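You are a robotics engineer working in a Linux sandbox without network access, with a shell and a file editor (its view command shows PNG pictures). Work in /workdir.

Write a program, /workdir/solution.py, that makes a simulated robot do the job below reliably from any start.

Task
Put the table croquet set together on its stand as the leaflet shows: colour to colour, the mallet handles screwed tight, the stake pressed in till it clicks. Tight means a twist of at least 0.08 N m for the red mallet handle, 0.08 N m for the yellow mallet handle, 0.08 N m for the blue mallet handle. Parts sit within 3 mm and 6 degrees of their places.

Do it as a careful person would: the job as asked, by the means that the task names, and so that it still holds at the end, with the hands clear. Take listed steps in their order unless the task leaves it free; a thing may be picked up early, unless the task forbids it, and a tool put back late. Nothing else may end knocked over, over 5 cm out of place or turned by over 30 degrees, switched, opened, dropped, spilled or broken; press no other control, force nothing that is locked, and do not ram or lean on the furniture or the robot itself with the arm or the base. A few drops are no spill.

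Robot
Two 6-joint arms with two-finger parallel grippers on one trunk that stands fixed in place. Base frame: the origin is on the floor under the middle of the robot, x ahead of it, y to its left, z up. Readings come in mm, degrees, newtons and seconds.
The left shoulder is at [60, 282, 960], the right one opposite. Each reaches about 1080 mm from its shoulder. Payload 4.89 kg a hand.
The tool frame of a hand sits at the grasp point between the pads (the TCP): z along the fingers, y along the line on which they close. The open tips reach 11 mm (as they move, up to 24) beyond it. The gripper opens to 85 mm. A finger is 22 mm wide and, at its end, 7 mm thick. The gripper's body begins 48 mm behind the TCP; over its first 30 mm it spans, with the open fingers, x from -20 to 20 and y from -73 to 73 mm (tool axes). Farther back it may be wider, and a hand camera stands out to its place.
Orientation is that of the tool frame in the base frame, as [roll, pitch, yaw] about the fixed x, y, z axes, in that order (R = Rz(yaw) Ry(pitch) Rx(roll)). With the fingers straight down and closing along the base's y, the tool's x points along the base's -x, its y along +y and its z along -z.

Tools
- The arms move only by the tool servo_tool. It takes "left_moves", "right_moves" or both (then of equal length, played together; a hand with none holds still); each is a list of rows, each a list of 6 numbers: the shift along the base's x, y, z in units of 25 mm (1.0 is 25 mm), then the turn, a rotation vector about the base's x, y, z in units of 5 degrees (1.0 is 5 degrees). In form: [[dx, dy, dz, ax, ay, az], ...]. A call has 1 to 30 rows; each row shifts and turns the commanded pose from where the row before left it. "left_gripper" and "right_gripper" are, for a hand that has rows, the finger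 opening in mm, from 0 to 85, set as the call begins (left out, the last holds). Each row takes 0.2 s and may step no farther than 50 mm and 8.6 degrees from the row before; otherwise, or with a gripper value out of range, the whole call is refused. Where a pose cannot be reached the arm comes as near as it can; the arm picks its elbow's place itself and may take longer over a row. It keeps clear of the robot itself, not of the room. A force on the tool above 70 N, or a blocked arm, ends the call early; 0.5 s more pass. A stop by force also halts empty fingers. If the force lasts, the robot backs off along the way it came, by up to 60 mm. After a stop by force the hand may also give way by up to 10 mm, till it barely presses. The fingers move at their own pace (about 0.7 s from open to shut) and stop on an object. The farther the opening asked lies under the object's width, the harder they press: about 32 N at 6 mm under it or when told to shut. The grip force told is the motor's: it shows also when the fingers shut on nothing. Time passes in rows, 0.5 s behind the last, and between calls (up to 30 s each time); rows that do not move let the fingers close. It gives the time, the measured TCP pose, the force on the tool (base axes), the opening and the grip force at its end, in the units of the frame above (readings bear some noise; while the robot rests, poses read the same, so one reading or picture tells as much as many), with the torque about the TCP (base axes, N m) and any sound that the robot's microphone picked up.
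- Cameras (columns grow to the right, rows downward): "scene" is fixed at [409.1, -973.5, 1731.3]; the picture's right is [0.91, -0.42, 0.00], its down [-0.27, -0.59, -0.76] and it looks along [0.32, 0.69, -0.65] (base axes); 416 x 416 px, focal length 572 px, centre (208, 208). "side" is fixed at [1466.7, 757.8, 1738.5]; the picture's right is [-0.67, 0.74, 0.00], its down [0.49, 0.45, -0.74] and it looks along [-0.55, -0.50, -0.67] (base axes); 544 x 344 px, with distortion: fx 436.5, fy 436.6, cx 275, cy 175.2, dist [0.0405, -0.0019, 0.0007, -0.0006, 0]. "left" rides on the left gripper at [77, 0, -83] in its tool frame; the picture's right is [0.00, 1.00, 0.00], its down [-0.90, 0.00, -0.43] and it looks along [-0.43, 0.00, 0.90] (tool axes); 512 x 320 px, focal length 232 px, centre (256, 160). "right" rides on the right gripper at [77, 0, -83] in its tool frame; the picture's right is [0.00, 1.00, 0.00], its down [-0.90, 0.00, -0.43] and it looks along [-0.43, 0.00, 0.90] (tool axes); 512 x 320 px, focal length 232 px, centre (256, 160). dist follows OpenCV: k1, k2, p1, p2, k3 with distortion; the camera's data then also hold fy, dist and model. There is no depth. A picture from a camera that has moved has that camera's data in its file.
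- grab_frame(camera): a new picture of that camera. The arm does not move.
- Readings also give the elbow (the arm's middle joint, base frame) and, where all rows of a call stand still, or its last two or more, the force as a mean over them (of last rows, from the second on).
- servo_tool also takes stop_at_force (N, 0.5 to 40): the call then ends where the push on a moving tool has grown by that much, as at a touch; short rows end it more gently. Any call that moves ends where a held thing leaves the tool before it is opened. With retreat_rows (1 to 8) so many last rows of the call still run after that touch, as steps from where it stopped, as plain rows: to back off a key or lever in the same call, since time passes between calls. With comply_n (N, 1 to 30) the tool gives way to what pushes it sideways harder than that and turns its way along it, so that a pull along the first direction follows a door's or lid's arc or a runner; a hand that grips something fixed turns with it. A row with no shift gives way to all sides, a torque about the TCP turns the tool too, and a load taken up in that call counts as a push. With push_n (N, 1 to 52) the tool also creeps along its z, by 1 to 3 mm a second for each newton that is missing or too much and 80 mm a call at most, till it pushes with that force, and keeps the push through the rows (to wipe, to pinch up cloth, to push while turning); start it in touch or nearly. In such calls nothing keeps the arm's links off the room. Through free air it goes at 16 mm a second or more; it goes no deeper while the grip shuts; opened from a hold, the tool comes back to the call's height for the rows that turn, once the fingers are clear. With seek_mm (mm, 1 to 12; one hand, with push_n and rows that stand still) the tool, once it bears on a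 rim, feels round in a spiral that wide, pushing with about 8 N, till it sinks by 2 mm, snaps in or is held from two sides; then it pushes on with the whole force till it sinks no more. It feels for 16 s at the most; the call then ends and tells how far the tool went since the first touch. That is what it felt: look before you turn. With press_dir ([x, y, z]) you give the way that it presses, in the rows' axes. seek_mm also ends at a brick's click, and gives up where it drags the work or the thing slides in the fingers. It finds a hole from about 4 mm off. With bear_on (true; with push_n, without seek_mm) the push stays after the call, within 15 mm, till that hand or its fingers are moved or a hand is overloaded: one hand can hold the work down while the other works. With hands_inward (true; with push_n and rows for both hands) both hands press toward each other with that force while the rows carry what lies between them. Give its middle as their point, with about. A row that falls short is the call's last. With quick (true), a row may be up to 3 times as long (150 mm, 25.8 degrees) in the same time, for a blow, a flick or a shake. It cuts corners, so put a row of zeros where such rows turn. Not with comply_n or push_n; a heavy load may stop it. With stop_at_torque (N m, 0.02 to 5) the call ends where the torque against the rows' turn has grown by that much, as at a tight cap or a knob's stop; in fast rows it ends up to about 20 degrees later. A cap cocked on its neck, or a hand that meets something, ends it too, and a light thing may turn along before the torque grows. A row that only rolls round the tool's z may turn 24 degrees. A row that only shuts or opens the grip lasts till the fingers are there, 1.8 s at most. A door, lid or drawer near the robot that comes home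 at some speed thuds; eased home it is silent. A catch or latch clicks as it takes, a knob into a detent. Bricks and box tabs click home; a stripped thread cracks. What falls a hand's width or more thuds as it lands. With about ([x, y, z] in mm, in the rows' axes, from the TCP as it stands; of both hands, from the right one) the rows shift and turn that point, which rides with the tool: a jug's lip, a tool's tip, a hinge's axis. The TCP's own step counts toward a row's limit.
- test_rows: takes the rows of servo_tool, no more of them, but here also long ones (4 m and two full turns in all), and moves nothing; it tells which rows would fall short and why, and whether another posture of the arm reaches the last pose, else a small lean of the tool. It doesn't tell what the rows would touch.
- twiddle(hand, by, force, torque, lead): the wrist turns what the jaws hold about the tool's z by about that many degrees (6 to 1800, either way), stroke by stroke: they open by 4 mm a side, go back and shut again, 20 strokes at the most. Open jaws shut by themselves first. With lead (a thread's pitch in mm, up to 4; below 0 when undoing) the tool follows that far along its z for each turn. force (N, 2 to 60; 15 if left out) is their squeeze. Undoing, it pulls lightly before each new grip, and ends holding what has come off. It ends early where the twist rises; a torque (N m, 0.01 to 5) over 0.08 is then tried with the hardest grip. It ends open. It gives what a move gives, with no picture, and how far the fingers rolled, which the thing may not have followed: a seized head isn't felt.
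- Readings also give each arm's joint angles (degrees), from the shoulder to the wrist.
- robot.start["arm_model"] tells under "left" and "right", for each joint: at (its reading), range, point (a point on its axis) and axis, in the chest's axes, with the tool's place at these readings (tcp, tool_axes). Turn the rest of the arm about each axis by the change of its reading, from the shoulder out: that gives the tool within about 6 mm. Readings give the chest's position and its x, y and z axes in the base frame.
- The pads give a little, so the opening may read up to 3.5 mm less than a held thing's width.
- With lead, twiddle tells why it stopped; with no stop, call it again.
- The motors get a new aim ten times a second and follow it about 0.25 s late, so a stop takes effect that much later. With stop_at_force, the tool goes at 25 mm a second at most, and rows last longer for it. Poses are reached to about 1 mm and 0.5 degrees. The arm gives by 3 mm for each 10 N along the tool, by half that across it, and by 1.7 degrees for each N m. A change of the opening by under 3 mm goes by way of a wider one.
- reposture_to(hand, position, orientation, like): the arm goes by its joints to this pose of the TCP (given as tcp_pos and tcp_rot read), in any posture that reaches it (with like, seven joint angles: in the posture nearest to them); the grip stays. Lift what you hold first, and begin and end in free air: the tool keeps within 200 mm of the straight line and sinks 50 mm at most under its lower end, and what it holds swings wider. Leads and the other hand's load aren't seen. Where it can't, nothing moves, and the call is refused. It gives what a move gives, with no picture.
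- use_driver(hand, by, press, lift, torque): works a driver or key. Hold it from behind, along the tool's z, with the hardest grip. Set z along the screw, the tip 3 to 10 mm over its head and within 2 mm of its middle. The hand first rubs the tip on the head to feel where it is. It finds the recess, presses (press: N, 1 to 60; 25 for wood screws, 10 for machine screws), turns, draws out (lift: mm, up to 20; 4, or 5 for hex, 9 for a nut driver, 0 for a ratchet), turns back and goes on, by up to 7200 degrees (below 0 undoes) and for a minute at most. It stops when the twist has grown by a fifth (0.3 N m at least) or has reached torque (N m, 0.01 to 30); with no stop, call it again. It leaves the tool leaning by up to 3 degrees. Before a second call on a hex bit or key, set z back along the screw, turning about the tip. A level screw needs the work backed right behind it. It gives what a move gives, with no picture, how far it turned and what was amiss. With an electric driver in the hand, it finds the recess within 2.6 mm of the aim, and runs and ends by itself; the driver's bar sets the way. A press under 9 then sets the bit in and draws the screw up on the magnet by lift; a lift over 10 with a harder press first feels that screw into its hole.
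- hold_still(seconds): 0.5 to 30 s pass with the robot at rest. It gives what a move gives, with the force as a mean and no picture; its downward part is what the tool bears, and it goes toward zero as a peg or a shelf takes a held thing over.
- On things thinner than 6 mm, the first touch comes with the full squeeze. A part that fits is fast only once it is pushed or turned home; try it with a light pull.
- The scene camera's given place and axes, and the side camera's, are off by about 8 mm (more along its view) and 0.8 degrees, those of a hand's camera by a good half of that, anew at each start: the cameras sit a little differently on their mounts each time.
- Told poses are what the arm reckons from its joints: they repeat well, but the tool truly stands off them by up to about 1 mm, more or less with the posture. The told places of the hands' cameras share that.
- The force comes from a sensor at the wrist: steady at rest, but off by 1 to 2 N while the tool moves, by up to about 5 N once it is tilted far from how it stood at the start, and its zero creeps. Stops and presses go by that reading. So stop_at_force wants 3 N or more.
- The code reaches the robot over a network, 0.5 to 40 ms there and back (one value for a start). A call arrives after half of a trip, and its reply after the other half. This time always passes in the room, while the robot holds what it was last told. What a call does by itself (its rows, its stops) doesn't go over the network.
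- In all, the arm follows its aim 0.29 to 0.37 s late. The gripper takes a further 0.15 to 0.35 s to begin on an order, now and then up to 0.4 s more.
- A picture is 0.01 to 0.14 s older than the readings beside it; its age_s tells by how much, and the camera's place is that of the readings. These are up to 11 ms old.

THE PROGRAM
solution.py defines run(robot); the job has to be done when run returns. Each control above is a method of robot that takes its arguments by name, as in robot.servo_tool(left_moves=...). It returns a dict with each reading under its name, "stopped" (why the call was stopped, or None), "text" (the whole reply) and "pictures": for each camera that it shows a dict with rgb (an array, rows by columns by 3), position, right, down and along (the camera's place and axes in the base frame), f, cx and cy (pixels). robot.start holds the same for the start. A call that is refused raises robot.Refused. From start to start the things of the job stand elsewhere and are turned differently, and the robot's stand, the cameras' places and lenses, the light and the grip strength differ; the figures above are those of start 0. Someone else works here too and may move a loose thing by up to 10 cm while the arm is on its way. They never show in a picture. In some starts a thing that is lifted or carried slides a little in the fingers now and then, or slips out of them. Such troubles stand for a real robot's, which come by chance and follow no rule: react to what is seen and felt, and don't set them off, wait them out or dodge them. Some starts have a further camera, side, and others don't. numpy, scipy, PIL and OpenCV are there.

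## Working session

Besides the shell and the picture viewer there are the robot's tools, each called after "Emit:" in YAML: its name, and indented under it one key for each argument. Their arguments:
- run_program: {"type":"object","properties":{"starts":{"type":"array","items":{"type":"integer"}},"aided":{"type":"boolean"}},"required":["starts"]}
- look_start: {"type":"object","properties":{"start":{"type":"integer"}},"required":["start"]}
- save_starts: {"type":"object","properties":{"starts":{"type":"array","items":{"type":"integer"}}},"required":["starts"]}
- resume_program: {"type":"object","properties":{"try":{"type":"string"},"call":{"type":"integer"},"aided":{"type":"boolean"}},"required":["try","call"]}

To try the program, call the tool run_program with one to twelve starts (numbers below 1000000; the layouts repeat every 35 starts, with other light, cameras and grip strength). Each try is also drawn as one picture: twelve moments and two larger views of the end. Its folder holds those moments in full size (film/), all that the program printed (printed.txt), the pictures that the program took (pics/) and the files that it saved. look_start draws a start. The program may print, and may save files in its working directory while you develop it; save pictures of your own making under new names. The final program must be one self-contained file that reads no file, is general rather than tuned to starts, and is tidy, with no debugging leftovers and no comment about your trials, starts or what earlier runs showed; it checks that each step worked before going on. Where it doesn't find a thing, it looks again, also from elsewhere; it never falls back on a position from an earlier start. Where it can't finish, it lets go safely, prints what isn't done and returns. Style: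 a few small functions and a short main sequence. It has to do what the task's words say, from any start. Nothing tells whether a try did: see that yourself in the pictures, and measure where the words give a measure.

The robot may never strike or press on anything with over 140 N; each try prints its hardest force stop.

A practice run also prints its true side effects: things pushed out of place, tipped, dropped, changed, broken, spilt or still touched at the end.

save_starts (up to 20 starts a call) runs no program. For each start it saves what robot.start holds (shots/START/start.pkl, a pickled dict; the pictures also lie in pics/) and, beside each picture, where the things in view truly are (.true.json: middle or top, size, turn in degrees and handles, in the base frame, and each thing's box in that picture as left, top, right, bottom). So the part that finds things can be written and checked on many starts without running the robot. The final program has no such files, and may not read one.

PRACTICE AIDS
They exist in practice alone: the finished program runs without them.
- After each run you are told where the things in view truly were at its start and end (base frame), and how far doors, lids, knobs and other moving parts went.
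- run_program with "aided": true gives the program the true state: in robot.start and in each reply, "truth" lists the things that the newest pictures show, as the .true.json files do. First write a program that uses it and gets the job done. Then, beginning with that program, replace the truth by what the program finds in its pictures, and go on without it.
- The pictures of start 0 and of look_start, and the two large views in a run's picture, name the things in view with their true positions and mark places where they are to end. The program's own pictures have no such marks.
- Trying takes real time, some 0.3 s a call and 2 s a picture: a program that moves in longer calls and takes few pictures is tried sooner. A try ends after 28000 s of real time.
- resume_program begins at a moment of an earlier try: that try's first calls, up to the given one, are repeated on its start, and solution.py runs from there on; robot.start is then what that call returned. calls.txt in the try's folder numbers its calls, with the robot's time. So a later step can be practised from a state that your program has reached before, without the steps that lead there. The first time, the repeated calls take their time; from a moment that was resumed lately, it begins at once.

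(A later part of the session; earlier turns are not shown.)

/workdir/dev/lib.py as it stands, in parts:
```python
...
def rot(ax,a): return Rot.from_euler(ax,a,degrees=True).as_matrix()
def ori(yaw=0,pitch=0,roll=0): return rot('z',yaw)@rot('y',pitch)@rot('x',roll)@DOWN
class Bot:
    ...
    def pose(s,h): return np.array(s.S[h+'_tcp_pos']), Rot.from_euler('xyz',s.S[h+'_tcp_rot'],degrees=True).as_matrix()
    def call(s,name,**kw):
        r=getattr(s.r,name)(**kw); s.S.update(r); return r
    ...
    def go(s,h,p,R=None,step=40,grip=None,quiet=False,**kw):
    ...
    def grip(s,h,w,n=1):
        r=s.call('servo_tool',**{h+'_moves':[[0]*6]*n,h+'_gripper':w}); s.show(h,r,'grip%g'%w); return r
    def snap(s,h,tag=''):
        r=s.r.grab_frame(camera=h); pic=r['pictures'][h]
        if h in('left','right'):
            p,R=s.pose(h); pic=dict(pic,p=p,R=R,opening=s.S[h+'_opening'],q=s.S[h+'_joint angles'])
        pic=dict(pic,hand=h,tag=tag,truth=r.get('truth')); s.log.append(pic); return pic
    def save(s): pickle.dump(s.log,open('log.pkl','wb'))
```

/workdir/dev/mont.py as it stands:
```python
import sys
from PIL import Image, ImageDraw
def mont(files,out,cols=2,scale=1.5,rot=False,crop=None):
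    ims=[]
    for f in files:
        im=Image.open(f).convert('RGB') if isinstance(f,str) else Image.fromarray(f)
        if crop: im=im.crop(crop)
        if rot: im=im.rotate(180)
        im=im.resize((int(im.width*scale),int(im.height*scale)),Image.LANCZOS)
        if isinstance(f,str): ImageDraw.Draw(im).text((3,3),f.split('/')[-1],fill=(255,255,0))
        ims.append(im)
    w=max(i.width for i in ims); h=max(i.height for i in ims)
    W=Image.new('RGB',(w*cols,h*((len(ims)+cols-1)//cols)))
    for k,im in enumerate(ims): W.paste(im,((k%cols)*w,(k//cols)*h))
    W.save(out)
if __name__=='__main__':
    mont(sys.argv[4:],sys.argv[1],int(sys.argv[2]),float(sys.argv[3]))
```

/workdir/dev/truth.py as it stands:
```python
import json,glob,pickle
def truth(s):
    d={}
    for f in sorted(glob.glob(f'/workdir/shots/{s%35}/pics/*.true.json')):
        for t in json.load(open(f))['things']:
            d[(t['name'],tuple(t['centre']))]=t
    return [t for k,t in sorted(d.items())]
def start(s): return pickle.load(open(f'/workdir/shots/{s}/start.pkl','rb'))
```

View /workdir/v/a.png

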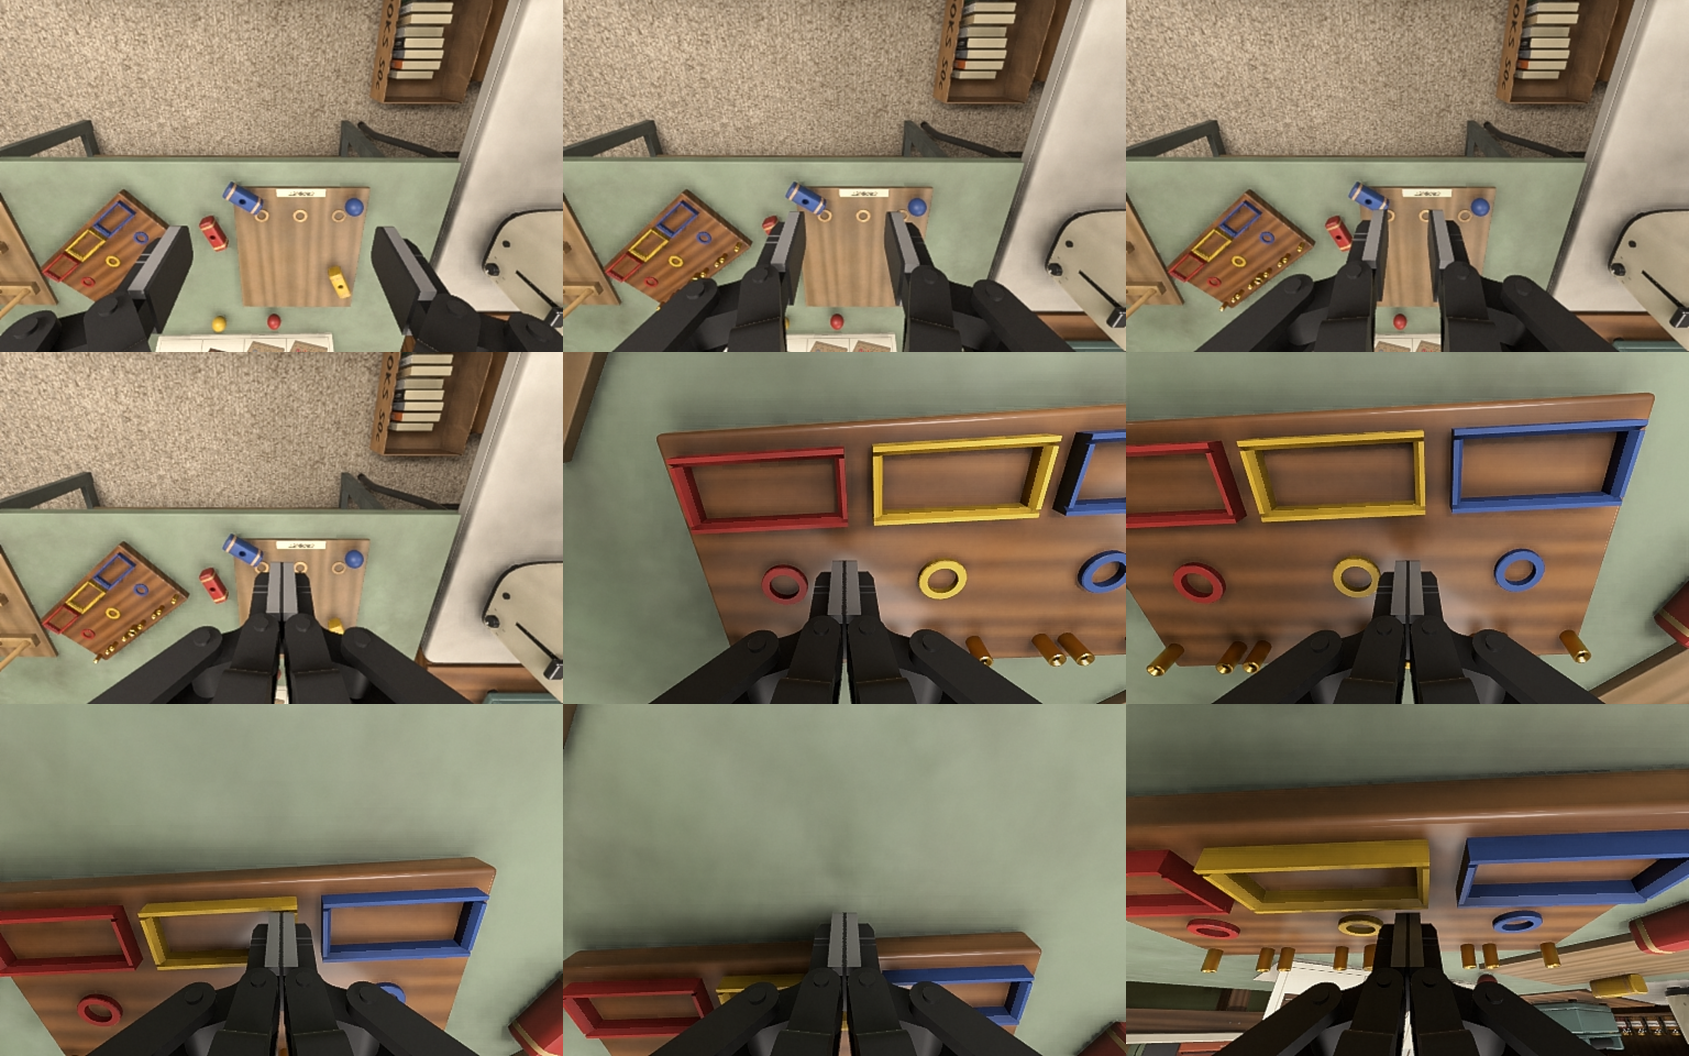

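```bash
cd /workdir; cat > solution.py <<'E'
import sys; sys.path.insert(0,'/workdir/dev')
from lib import *
def run(robot):
    b=Bot(robot)
    h='right'
    p0,R0=b.pose(h); cmd=p0.copy()
    def mv(d,n=1,**kw):
        nonlocal cmd
        d=np.array(d,float); cmd=cmd+d
        r=b.call('servo_tool',right_moves=[list(d/n/25)+[0,0,0]]*n,**kw)
        p,R=b.pose(h)
        print('d',d,n,kw,'err',np.round(p-cmd,1),np.round(Rot.from_matrix(R@R0.T).as_rotvec(degrees=True),2),r['t'])
    mv([150,0,-250],10)
    for k in range(8): mv([20*(-1)**k,0,0],2)
    for k in range(8): mv([0,0,-3],1)
    for k in range(10): mv([.3,0,0],1)
    for k in range(8): mv([0,1,0],1)
    for k in range(4): mv([0,0,10*(-1)**k],10)
    for k in range(4): mv([0,0,10*(-1)**k],10,stop_at_force=5)
    def stand():
        p=b.snap('scene'); t=[t for t in p['truth'] if 'stand' in t['name']][0]
        c=np.array(t['centre']); Rs=rot('z',t['yaw']); print(t)
        return (lambda u,v,z: np.array([*(c+Rs@[u,v,0])[:2],z])), t['yaw']
    L,yaw=stand()
    b.go(h,L(0,-55,900),ori(yaw-90))
    b.go(h,L(0,-55,830),ori(yaw-90)); b.snap(h); b.grip(h,85,10)
    L,yaw=stand()
    for u,v,z,y,pi in [(0,-55,830,-90,0),(0,-70,800,-90,-30),(-60,-70,800,-90,-30),(0,-20,800,-90,-30),(0,20,800,-90,0),(0,0,880,-90,0),(0,0,880,0,0),(0,0,880,-180,0),(0,0,880,-270,0),(0,-20,810,-270,0),(0,-20,810,-180,0),(-70,-50,810,-180,0),(0,0,840,-130,-25)]:
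        b.go(h,L(u,v,z),ori(yaw+y,pi)); b.snap(h,'stand')
    b.save()
E
```

```text
(no output)
```

Emit:
run_program:
  starts: [35]
  aided: true

```text
start 35: the program ran to its end; ended at 77 s after 75 calls; force stops 0; side effects: none; picture: runs/006_start35/film.png
truly, at the start (base frame, mm): croquet stand middle [824.0, -45.0, 758.0], turned 130.0 degrees; red mallet head middle [769.0, 160.0, 753.0], turned 22.0 degrees; red croquet ball middle [1014.0, 269.0, 756.0], turned 105.0 degrees; yellow mallet head middle [884.0, 404.0, 761.0], turned -156.0 degrees; yellow croquet ball middle [1022.0, 144.0, 756.0], turned 107.0 degrees; blue mallet head middle [688.0, 221.0, 761.0], turned 56.0 degrees; blue croquet ball middle [703.0, 411.0, 764.0], turned 45.0 degrees; wire hoop middle [727.0, -282.0, 782.0], turned -90.0 degrees; wire hoop middle [802.0, -282.0, 782.0], turned -90.0 degrees; wire hoop middle [727.0, -392.0, 782.0], turned -90.0 degrees; wire hoop middle [802.0, -392.0, 782.0], turned -90.0 degrees; red mallet handle middle [913.0, -368.0, 849.0], turned -90.0 degrees; yellow mallet handle middle [914.0, -248.0, 849.0], turned -90.0 degrees; blue mallet handle middle [913.0, -308.0, 849.0], turned -90.0 degrees; striped stake middle [913.0, -428.0, 803.0], turned -90.0 degrees; croquet parts board middle [823.0, -337.0, 751.0], turned -90.0 degrees
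truly, at the end (base frame, mm): croquet stand middle [824.0, -45.0, 758.0], turned 130.0 degrees; red mallet head middle [769.0, 160.0, 753.0], turned 22.0 degrees; red croquet ball middle [1014.0, 269.0, 756.0], turned 105.0 degrees; yellow mallet head middle [884.0, 404.0, 761.0], turned -156.0 degrees; yellow croquet ball middle [1022.0, 144.0, 756.0], turned 107.0 degrees; blue mallet head middle [688.0, 221.0, 761.0], turned 56.0 degrees; blue croquet ball middle [703.0, 411.0, 764.0], turned 45.0 degrees; wire hoop middle [741.0, -273.0, 782.0], turned -92.0 degrees; wire hoop middle [814.0, -276.0, 782.0], turned -92.0 degrees; wire hoop middle [731.0, -382.0, 782.0], turned -92.0 degrees; wire hoop middle [809.0, -386.0, 782.0], turned -92.0 degrees; red mallet handle middle [919.0, -365.0, 849.0], turned -92.0 degrees; yellow mallet handle middle [924.0, -245.0, 849.0], turned -92.0 degrees; blue mallet handle middle [922.0, -305.0, 849.0], turned -92.0 degrees; striped stake middle [917.0, -425.0, 803.0], turned -92.0 degrees; croquet parts board middle [831.0, -332.0, 751.0], turned -92.0 degrees
00. ] -> [877.7, -0.1, 799.9] [-179.7, 29.8, -139.9] F [0.7, 1.0, 1.5] M [-0.15, 0.19, -0.01] o 85.0 0.1 None 62.1 []
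right [916.2 -46.  800. ] -> [916.2, -45.7, 799.5] [179.7, 30.0, -140.2] F [1.3, 1.8, 1.0] M [-0.23, 0.24, -0.03] o 85.0 0.0 None 63.1 []
right [839.3 -32.1 800. ] -> [839.0, -32.5, 800.2] [179.9, 30.3, -140.2] F [1.3, 1.8, 0.7] M [-0.2, 0.21, -0.03] o 85.0 0.1 None 64.2 []
right [808.7 -57.9 800. ] -> [808.4, -57.1, 799.4] [-179.9, -0.1, -139.7] F [0.6, 0.5, -0.6] M [-0.04, 0.09, 0.01] o 85.0 0.1 None 65.7 []
right [824. -45. 880.] -> [824.3, -45.4, 880.2] [-179.8, -0.1, -140.1] F [0.2, -0.3, -0.3] M [0.07, 0.03, 0.0] o 85.0 0.0 None 67.1 []
right [824. -45. 880.] -> [824.6, -45.3, 880.4] [179.8, 0.2, -49.8] F [0.2, 0.1, -0.5] M [-0.01, 0.03, 0.01] o 85.0 0.1 None 70.2 []
right [824. -45. 880.] -> [823.5, -44.5, 880.6] [179.8, 0.2, 12.7] F [0.2, -0.4, -0.5] M [0.07, 0.02, 0.01] o 85.0 0.0 None 72.6 ['right hand out of reach, approached as far as the arm can: row 9 (row 9: joint 6 at its end (1 is at the shoulder); short by 1.0 mm and 8.0 degrees)']
right [824. -45. 880.] -> [823.5, -43.4, 880.5] [179.8, 0.2, 12.6] F [0.2, -0.1, 0.1] M [0.04, 0.02, 0.01] o 85.0 0.1 None 73.5 ['right hand out of reach, approached as far as the arm can: row 1 (row 1: joint 6 at its end (1 is at the shoulder); short by 1.0 mm and 7.0 degrees)']
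right [839.3 -32.1 810. ] -> [823.5, -43.4, 879.5] [179.8, 0.2, 12.6] F [0.2, -0.3, -0.2] M [0.07, 0.03, 0.0] o 85.0 0.1 None 74.3 ['right hand out of reach, approached as far as the arm can: row 1 (row 1: joint 6 at its end (1 is at the shoulder); short by 17.0 mm and 7.0 degrees)']
right [839.3 -32.1 810. ] -> [823.6, -42.6, 878.6] [179.3, 0.3, 12.6] F [0.6, -0.3, -0.2] M [0.05, 0.06, 0.0] o 85.0 0.0 None 75.2 ['right hand out of reach, approached as far as the arm can: row 1 (row 1: joint 6 at its end (1 is at the shoulder); short by 4.0 mm and 8.0 degrees)']
right [907.3 -66.5 810. ] -> [823.3, -41.5, 878.6] [179.3, 0.3, 12.6] F [0.3, -0.2, -0.1] M [0.05, 0.03, -0.01] o 85.0 0.1 None 76.1 ['right hand out of reach, approached as far as the arm can: row 1 (row 1: joint 6 at its end (1 is at the shoulder); short by 7.0 mm and 8.0 degrees)']
right [824. -45. 840.] -> [823.2, -41.5, 878.9] [179.3, -0.2, 13.1] F [-0.4, 0.1, -0.3] M [0.0, -0.07, 0.0] o 85.0 0.1 None 76.9 ['right hand out of reach, approached as far as the arm can: row 1 (row 1: joint 6 at its end (1 is at the shoulder); short by 2.0 mm and 8.0 degrees)']
```

```bash
cd /workdir; cut -c1-170 runs/006*/printed.txt
```

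```text
d [ 150.    0. -250.] 10 {} err [-0.1  0.3  0.5] [0.  0.1 0. ] 2.7
d [20.  0.  0.] 2 {} err [ 0.2 -0.1  0.3] [0.  0.1 0. ] 3.7
d [-20.   0.   0.] 2 {} err [0.3 0.3 0. ] [0. 0. 0.] 4.7
d [20.  0.  0.] 2 {} err [-0.3  0.  -0.1] [0.  0.1 0. ] 5.7
d [-20.   0.   0.] 2 {} err [0.  0.2 0.1] [-0.  -0.1 -0. ] 6.8
d [20.  0.  0.] 2 {} err [0.1 0.5 0.7] [0.  0.1 0. ] 7.8
d [-20.   0.   0.] 2 {} err [-0.2  0.   0.4] [-0.  -0.1 -0. ] 8.8
d [20.  0.  0.] 2 {} err [-0.3 -0.1 -0.3] [0.  0.1 0. ] 9.8
d [-20.   0.   0.] 2 {} err [-0.1  0.4  0.2] [-0.  -0.1 -0. ] 10.8
d [ 0.  0. -3.] 1 {} err [-0.1  0.4 -0.3] [0. 0. 0.] 11.7
d [ 0.  0. -3.] 1 {} err [-0.3  0.4  0.6] [0. 0. 0.] 12.5
d [ 0.  0. -3.] 1 {} err [0.1 0.3 0.3] [0. 0. 0.] 13.3
d [ 0.  0. -3.] 1 {} err [-0.3  0.5  0.3] [0. 0. 0.] 14.2
d [ 0.  0. -3.] 1 {} err [-0.1  0.5  0.3] [0. 0. 0.] 15.0
d [ 0.  0. -3.] 1 {} err [0.  0.5 0.2] [0. 0. 0.] 15.8
d [ 0.  0. -3.] 1 {} err [-0.2  0.4  0.1] [0. 0. 0.] 16.6
d [ 0.  0. -3.] 1 {} err [-0.2  0.7  0.1] [0. 0. 0.] 17.5
d [0.3 0.  0. ] 1 {} err [-0.5  0.6  0.2] [0. 0. 0.] 18.3
d [0.3 0.  0. ] 1 {} err [0.  0.6 0. ] [0. 0. 0.] 19.1
d [0.3 0.  0. ] 1 {} err [-0.2  0.6  0.1] [0. 0. 0.] 19.9
d [0.3 0.  0. ] 1 {} err [-0.5  0.6  0.1] [0. 0. 0.] 20.8
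d [0.3 0.  0. ] 1 {} err [ 0.4 -0.4 -0.1] [0. 0. 0.] 21.6
d [0.3 0.  0. ] 1 {} err [ 0.1 -0.4  0. ] [0. 0. 0.] 22.4
d [0.3 0.  0. ] 1 {} err [-0.2 -0.4  0. ] [0. 0. 0.] 23.2
d [0.3 0.  0. ] 1 {} err [-0.5 -0.4  0. ] [0. 0. 0.] 24.1
d [0.3 0.  0. ] 1 {} err [ 0.2 -0.1  0.1] [0. 0. 0.] 24.9
d [0.3 0.  0. ] 1 {} err [-0.1 -0.1  0.2] [0. 0. 0.] 25.7
d [0. 1. 0.] 1 {} err [-0.1 -0.1  0.2] [0. 0. 0.] 26.5
d [0. 1. 0.] 1 {} err [-0.2 -0.1  0.4] [0. 0. 0.] 27.4
d [0. 1. 0.] 1 {} err [0.5 0.1 0.2] [0. 0. 0.] 28.2
d [0. 1. 0.] 1 {} err [0.4 0.1 0.1] [0. 0. 0.] 29.0
d [0. 1. 0.] 1 {} err [ 0.1  0.1 -0.2] [0. 0. 0.] 29.8
d [0. 1. 0.] 1 {} err [0.2 0.1 0.3] [0. 0. 0.] 30.7
d [0. 1. 0.] 1 {} err [ 0. -0.  0.] [0. 0. 0.] 31.5
d [0. 1. 0.] 1 {} err [ 0.  -0.  -0.1] [0. 0. 0.] 32.3
d [ 0.  0. 10.] 10 {} err [-0.1  0.1  0. ] [0. 0. 0.] 34.9
d [  0.   0. -10.] 10 {} err [-0.2 -0.  -0.3] [0. 0. 0.] 37.5
d [ 0.  0. 10.] 10 {} err [-0.1 -0.   0.1] [0. 0. 0.] 40.2
d [  0.   0. -10.] 10 {} err [0.1 0.1 0.3] [0. 0. 0.] 42.8
d [ 0.  0. 10.] 10 {'stop_at_force': 5} err [ 0.  -0.   0.1] [0. 0. 0.] 45.4
d [  0.   0. -10.] 10 {'stop_at_force': 5} err [ 0.1 -0.1 -0.2] [0. 0. 0.] 48.0
d [ 0.  0. 10.] 10 {'stop_at_force': 5} err [ 0.2 -0.2  0.1] [0. 0. 0.] 50.7
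d [  0.   0. -10.] 10 {'stop_at_force': 5} err [ 0.3 -0.   0.2] [0. 0. 0.] 53.3
{'name': 'croquet stand', 'centre': [824.0, -45.0, 758.0], 'size': [270.0, 155.0, 36.0], 'yaw': 130.0, 'tilt': 0, 'foot_top_z': [740.0, 776.0]}
right [866.1  -9.6 900. ] -> [865.2, -9.4, 900.2] [179.8, 0.0, -140.0] F [0.6, 0.2, -0.6] M [-0.04, 0.09, 0.01] o 85.0 0.1 None 55.9 []
right [866.1  -9.6 830. ] -> [866.4, -10.4, 830.7] [-179.8, -0.2, -140.0] F [0.4, 0.2, 0.2] M [-0.02, 0.06, 0.0] o 85.0 0.1 None 56.9 []
right grip85 -> [866.5, -10.4, 830.3] [-179.8, -0.1, -140.0] F [0.5, 0.4, -0.4] M [-0.04, 0.07, 0.01] o 85.0 0.0 None 59.6 []
{'name': 'croquet stand', 'centre': [824.0, -45.0, 758.0], 'size': [270.0, 155.0, 36.0], 'yaw': 130.0, 'tilt': 0, 'foot_top_z': [740.0, 776.0]}
right [866.1  -9.6 830. ] -> [866.3, -9.3, 830.5] [179.9, 0.1, -140.0] F [0.6, -0.2, 0.0] M [0.04, 0.08, 0.01] o 85.0 0.1 None 60.6 []
right [877.6  -0.  800. ] -> [877.7, -0.1, 799.9] [-179.7, 29.8, -139.9] F [0.7, 1.0, 1.5] M [-0.15, 0.19, -0.01] o 85.0 0.1 None 62.1 []
right [916.2 -46.  800. ] -> [916.2, -45.7, 799.5] [179.7, 30.0, -140.2] F [1.3, 1.8, 1.0] M [-0.23, 0.24, -0.03] o 85.0 0.0 None 63.1 []
right [839.3 -32.1 800. ] -> [839.0, -32.5, 800.2] [179.9, 30.3, -140.2] F [1.3, 1.8, 0.7] M [-0.2, 0.21, -0.03] o 85.0 0.1 None 64.2 []
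right [808.7 -57.9 800. ] -> [808.4, -57.1, 799.4] [-179.9, -0.1, -139.7] F [0.6, 0.5, -0.6] M [-0.04, 0.09, 0.01] o 85.0 0.1 None 65.7 []
right [824. -45. 880.] -> [824.3, -45.4, 880.2] [-179.8, -0.1, -140.1] F [0.2, -0.3, -0.3] M [0.07, 0.03, 0.0] o 85.0 0.0 None 67.1 []
right [824. -45. 880.] -> [824.6, -45.3, 880.4] [179.8, 0.2, -49.8] F [0.2, 0.1, -0.5] M [-0.01, 0.03, 0.01] o 85.0 0.1 None 70.2 []
right [824. -45. 880.] -> [823.5, -44.5, 880.6] [179.8, 0.2, 12.7] F [0.2, -0.4, -0.5] M [0.07, 0.02, 0.01] o 85.0 0.0 None 72.6 ['right hand out of reach, approached as 
right [824. -45. 880.] -> [823.5, -43.4, 880.5] [179.8, 0.2, 12.6] F [0.2, -0.1, 0.1] M [0.04, 0.02, 0.01] o 85.0 0.1 None 73.5 ['right hand out of reach, approached as f
right [839.3 -32.1 810. ] -> [823.5, -43.4, 879.5] [179.8, 0.2, 12.6] F [0.2, -0.3, -0.2] M [0.07, 0.03, 0.0] o 85.0 0.1 None 74.3 ['right hand out of reach, approached a
right [839.3 -32.1 810. ] -> [823.6, -42.6, 878.6] [179.3, 0.3, 12.6] F [0.6, -0.3, -0.2] M [0.05, 0.06, 0.0] o 85.0 0.0 None 75.2 ['right hand out of reach, approached a
right [907.3 -66.5 810. ] -> [823.3, -41.5, 878.6] [179.3, 0.3, 12.6] F [0.3, -0.2, -0.1] M [0.05, 0.03, -0.01] o 85.0 0.1 None 76.1 ['right hand out of reach, approached
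right [824. -45. 840.] -> [823.2, -41.5, 878.9] [179.3, -0.2, 13.1] F [-0.4, 0.1, -0.3] M [0.0, -0.07, 0.0] o 85.0 0.1 None 76.9 ['right hand out of reach, approached as 
```

```bash
cd /workdir; python3 -c "
import pickle,sys; sys.path.insert(0,'dev')
from mont import *
L=pickle.load(open('runs/006_start35/log.pkl','rb'))
for i,p in enumerate(L): print(i,p['hand'],p['tag'],p.get('p'),[(t['name'][:6],t['centre'],t['yaw']) for t in p['truth'] or [] if 'handle' in t['name'] or 'hoop' in t['name']][:2])
mont([L[i]['rgb'][60:260,96:416] for i in (3,4,5,6)],'v/a.png',2,2.5)
"
```

```text
0 scene  None [('wire h', [727.0, -282.0, 782.0], -90.0), ('wire h', [802.0, -282.0, 782.0], -90.0)]
1 right  [866.4 -10.4 830.7] [('wire h', [741.0, -273.0, 782.0], -92.0), ('wire h', [814.0, -276.0, 782.0], -92.0)]
2 scene  None [('wire h', [741.0, -273.0, 782.0], -92.0), ('wire h', [814.0, -276.0, 782.0], -92.0)]
3 right stand [866.3  -9.3 830.5] [('wire h', [741.0, -273.0, 782.0], -92.0), ('wire h', [814.0, -276.0, 782.0], -92.0)]
4 right stand [ 8.777e+02 -1.000e-01  7.999e+02] [('wire h', [741.0, -273.0, 782.0], -92.0), ('wire h', [814.0, -276.0, 782.0], -92.0)]
5 right stand [916.2 -45.7 799.5] [('wire h', [741.0, -273.0, 782.0], -92.0), ('wire h', [814.0, -276.0, 782.0], -92.0)]
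6 right stand [839.  -32.5 800.2] [('wire h', [741.0, -273.0, 782.0], -92.0), ('wire h', [814.0, -276.0, 782.0], -92.0)]
7 right stand [808.4 -57.1 799.4] [('wire h', [741.0, -273.0, 782.0], -92.0), ('wire h', [814.0, -276.0, 782.0], -92.0)]
8 right stand [824.3 -45.4 880.2] [('wire h', [741.0, -273.0, 782.0], -92.0), ('wire h', [814.0, -276.0, 782.0], -92.0)]
9 right stand [824.6 -45.3 880.4] [('wire h', [741.0, -273.0, 782.0], -92.0), ('wire h', [814.0, -276.0, 782.0], -92.0)]
10 right stand [823.5 -44.5 880.6] [('wire h', [741.0, -273.0, 782.0], -92.0), ('wire h', [814.0, -276.0, 782.0], -92.0)]
11 right stand [823.5 -43.4 880.5] [('wire h', [741.0, -273.0, 782.0], -92.0), ('wire h', [814.0, -276.0, 782.0], -92.0)]
12 right stand [823.5 -43.4 879.5] [('wire h', [741.0, -273.0, 782.0], -92.0), ('wire h', [814.0, -276.0, 782.0], -92.0)]
13 right stand [823.6 -42.6 878.6] [('wire h', [741.0, -273.0, 782.0], -92.0), ('wire h', [814.0, -276.0, 782.0], -92.0)]
14 right stand [823.3 -41.5 878.6] [('wire h', [741.0, -273.0, 782.0], -92.0), ('wire h', [814.0, -276.0, 782.0], -92.0)]
15 right stand [823.2 -41.5 878.9] [('wire h', [741.0, -273.0, 782.0], -92.0), ('wire h', [814.0, -276.0, 782.0], -92.0)]
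```

View /workdir/v/a.png

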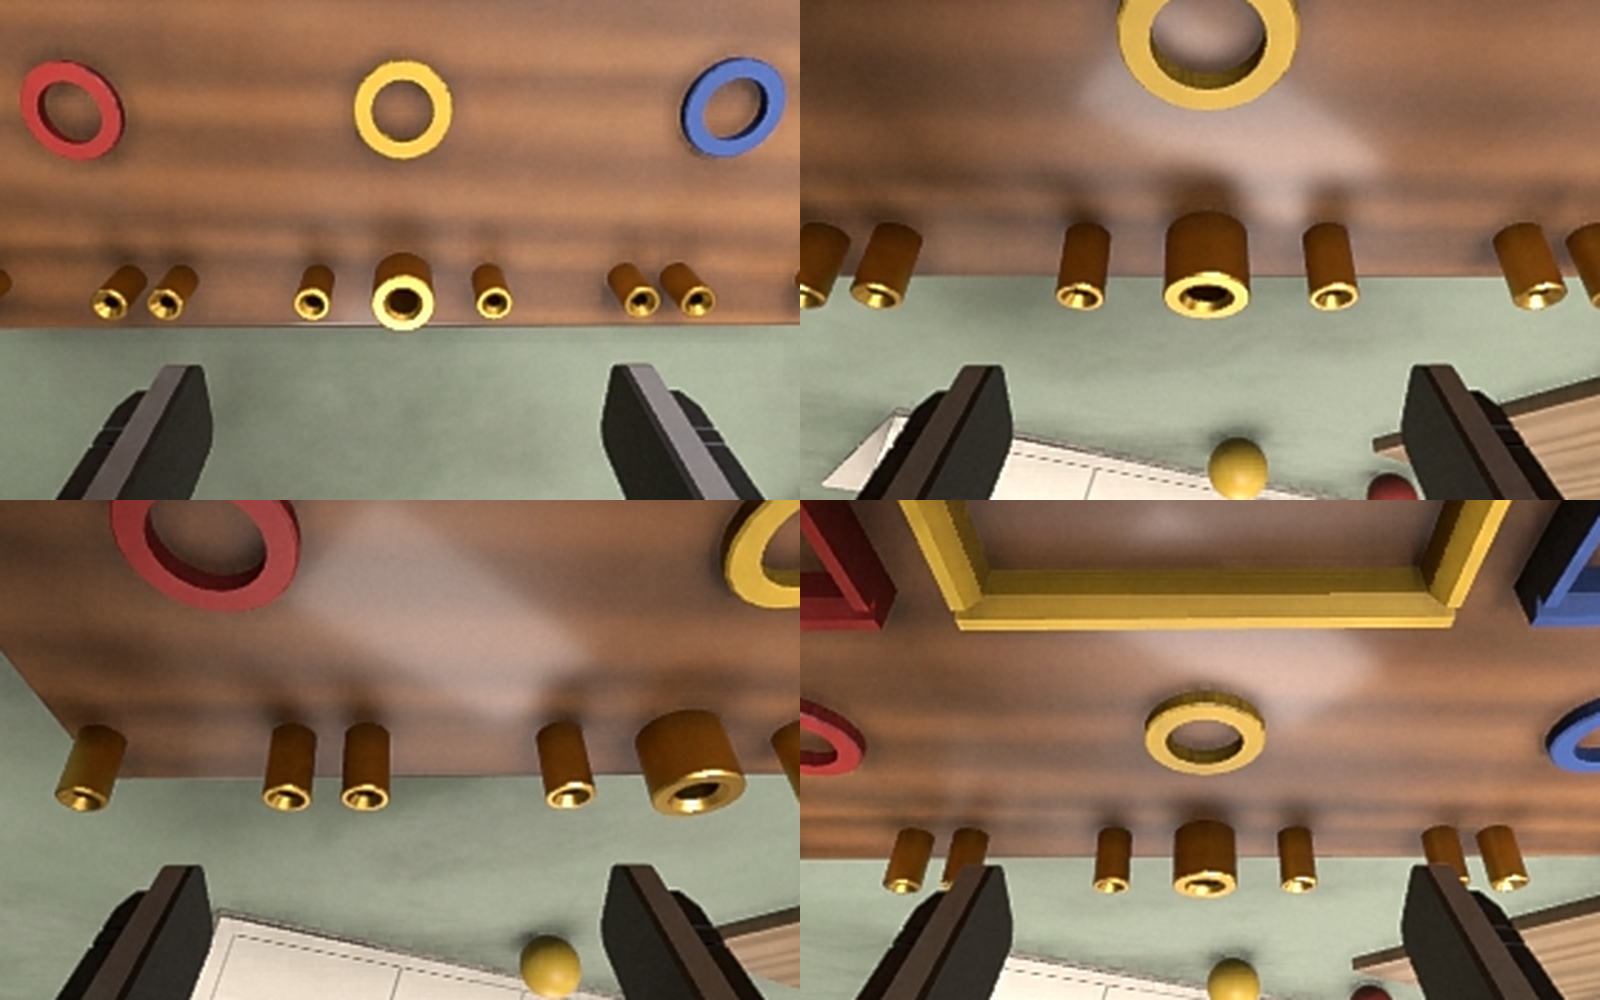

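```bash
cd /workdir; python3 -c "
import pickle,sys; sys.path.insert(0,'dev')
from mont import *
from truth import *
import numpy as np, cv2
mont([start(s)['pictures']['left' if s%2 else 'right']['rgb'][110:] for s in range(0,35)],'v/a.png',5,0.7)
def proj(p,P):
    d=np.array(P)-p['position']; z=d@p['along']; return p['cx']+p['f']*(d@p['right'])/z, p['cy']+p['f']*(d@p['down'])/z
for s in range(0,35,2):
    p=start(s)['pictures']['left']; im=p['rgb']; out=[]
    for t in truth(s):
        if 'ball' in t['name']:
            u,v=proj(p,t['centre'])
            if 3<u<508 and 3<v<316: out.append((t['name'][0],np.median(im[int(v)-2:int(v)+3,int(u)-2:int(u)+3].reshape(-1,3),0).astype(int).tolist()))
    tb=[]
    for x in range(620,1000,20):
        for y in range(-100,600,20):
            u,v=proj(p,[x,y,740])
            if 3<u<508 and 3<v<316:
                c=im[int(v),int(u)].astype(float)
                if c[1]>c[0]*0.95 and c.sum()>200: tb.append(c)
    print(s,np.median(tb,0),out)
"
```

```text
0 [171. 177. 146.] [('b', [102, 118, 168]), ('r', [177, 78, 70]), ('y', [247, 202, 85])]
2 [129. 135. 108.] [('b', [73, 88, 126]), ('r', [180, 77, 68]), ('y', [214, 173, 68])]
4 [140. 147. 122.] [('b', [45, 42, 37]), ('r', [191, 76, 70]), ('y', [227, 183, 66])]
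6 [143. 161. 143.] [('b', [87, 110, 175]), ('r', [203, 95, 92]), ('y', [244, 212, 91])]
8 [129. 130. 101.] [('b', [66, 79, 117]), ('r', [199, 89, 78]), ('y', [228, 178, 73])]
10 [128. 139. 119.] [('b', [73, 89, 133]), ('r', [137, 63, 61]), ('y', [191, 162, 65])]
12 [123. 139. 119.] [('b', [57, 79, 130]), ('r', [165, 69, 65]), ('y', [222, 193, 84])]
14 [119. 131. 114.] [('b', [63, 80, 124]), ('r', [151, 64, 58]), ('y', [165, 134, 47])]
16 [127. 133. 110.] [('b', [90, 106, 153]), ('r', [34, 32, 28]), ('y', [207, 169, 73])]
18 [128. 129. 108.] [('b', [46, 55, 86]), ('r', [116, 43, 36]), ('y', [153, 116, 35])]
20 [116. 125. 109.] [('b', [76, 95, 148]), ('r', [148, 61, 58]), ('y', [164, 135, 52])]
22 [111. 118.  98.] [('b', [71, 89, 134]), ('r', [169, 76, 72]), ('y', [190, 155, 63])]
24 [124. 129. 104.] [('b', [67, 79, 115]), ('r', [175, 77, 69]), ('y', [178, 141, 57])]
26 [135. 141. 121.] [('b', [66, 85, 138]), ('r', [201, 89, 83]), ('y', [206, 166, 71])]
28 [117. 130. 111.] [('b', [68, 88, 142]), ('r', [166, 75, 74]), ('y', [139, 114, 41])]
30 [133.  141.5 117.5] [('b', [57, 73, 117]), ('r', [134, 45, 38]), ('y', [171, 136, 48])]
32 [126. 138. 114.] [('b', [49, 68, 106]), ('r', [134, 53, 44]), ('y', [211, 179, 70])]
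34 [130. 142. 121.] [('b', [66, 86, 139]), ('r', [159, 63, 56]), ('y', [215, 182, 68])]
```

View /workdir/v/a.png

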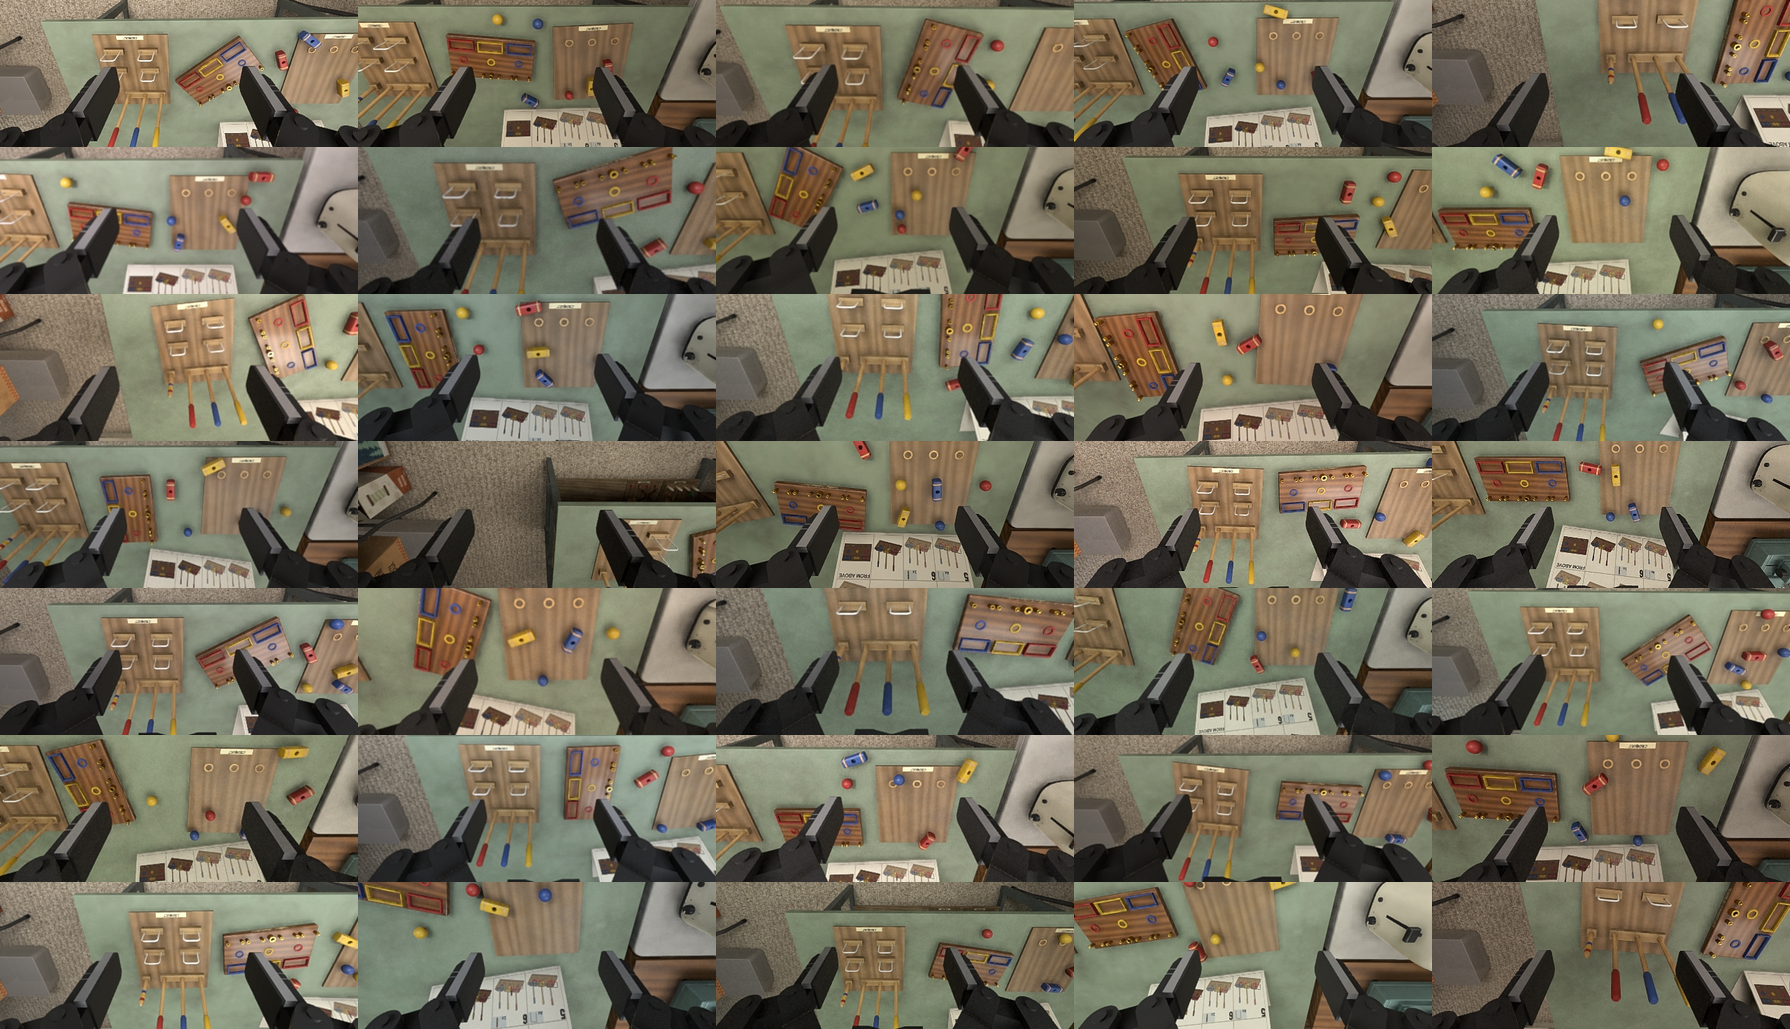

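```bash
cd /workdir; cat > dev/m1.py <<'E'
import pickle,sys,numpy as np,cv2
from lib import *
from scipy.optimize import least_squares
L=pickle.load(open('/workdir/runs/006_start35/log.pkl','rb'))
for p in L[1:2]+L[3:5]:
    M=np.array([p['right'],p['down'],p['along']]); print(p['R'].T@(p['position']-p['p']), np.round(M@p['R'],4),p['f'])
def proj(p,P):
    d=P-p['position']; z=d@p['along']; return np.stack([p['cx']+p['f']*(d@p['right'])/z, p['cy']+p['f']*(d@p['down'])/z],-1)
Rs=rot('z',130); c=np.array([824,-45,0.])
out=[]
for i,z in ((8,760),(9,760)):
    u,v=np.meshgrid(np.arange(-150,150,.2),np.arange(90,-90,-.2))
    P=np.stack([u,v,np.full_like(u,z)],-1)@Rs.T+c
    uv=proj(L[i],P).astype(np.float32); im=cv2.remap(L[i]['rgb'],uv[...,0],uv[...,1],cv2.INTER_CUBIC)
    for k in range(-140,150,20): cv2.line(im,(int((k+150)*5),0),(int((k+150)*5),12),(0,0,0)); cv2.putText(im,str(k),(int((k+150)*5),24),0,.4,(0,0,0))
    for k in range(-80,90,20): cv2.line(im,(0,int((90-k)*5)),(12,int((90-k)*5)),(0,0,0)); cv2.putText(im,str(k),(14,int((90-k)*5)),0,.4,(0,0,0))
    out.append(im)
cv2.imwrite('/workdir/v/a.png',out[0][...,::-1])
E
cd dev; python3 m1.py
```

```text
[ 76.09066785  -0.39287807 -83.53404044] [[-2.000e-04  9.999e-01  1.200e-03]
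 [-9.021e-01  4.000e-04 -4.315e-01]
 [-4.314e-01 -1.100e-03  9.021e-01]] 232.3
[ 76.52518777  -0.52835181 -83.7347388 ] [[ 3.0000e-04  1.0001e+00 -3.0000e-04]
 [-9.0240e-01  1.0000e-04 -4.3080e-01]
 [-4.3090e-01  4.0000e-04  9.0250e-01]] 232.3
[ 76.02898525  -0.67698431 -82.83613398] [[ 3.000e-04  1.000e+00  9.000e-04]
 [-9.025e-01  6.000e-04 -4.306e-01]
 [-4.306e-01 -7.000e-04  9.026e-01]] 232.3
```

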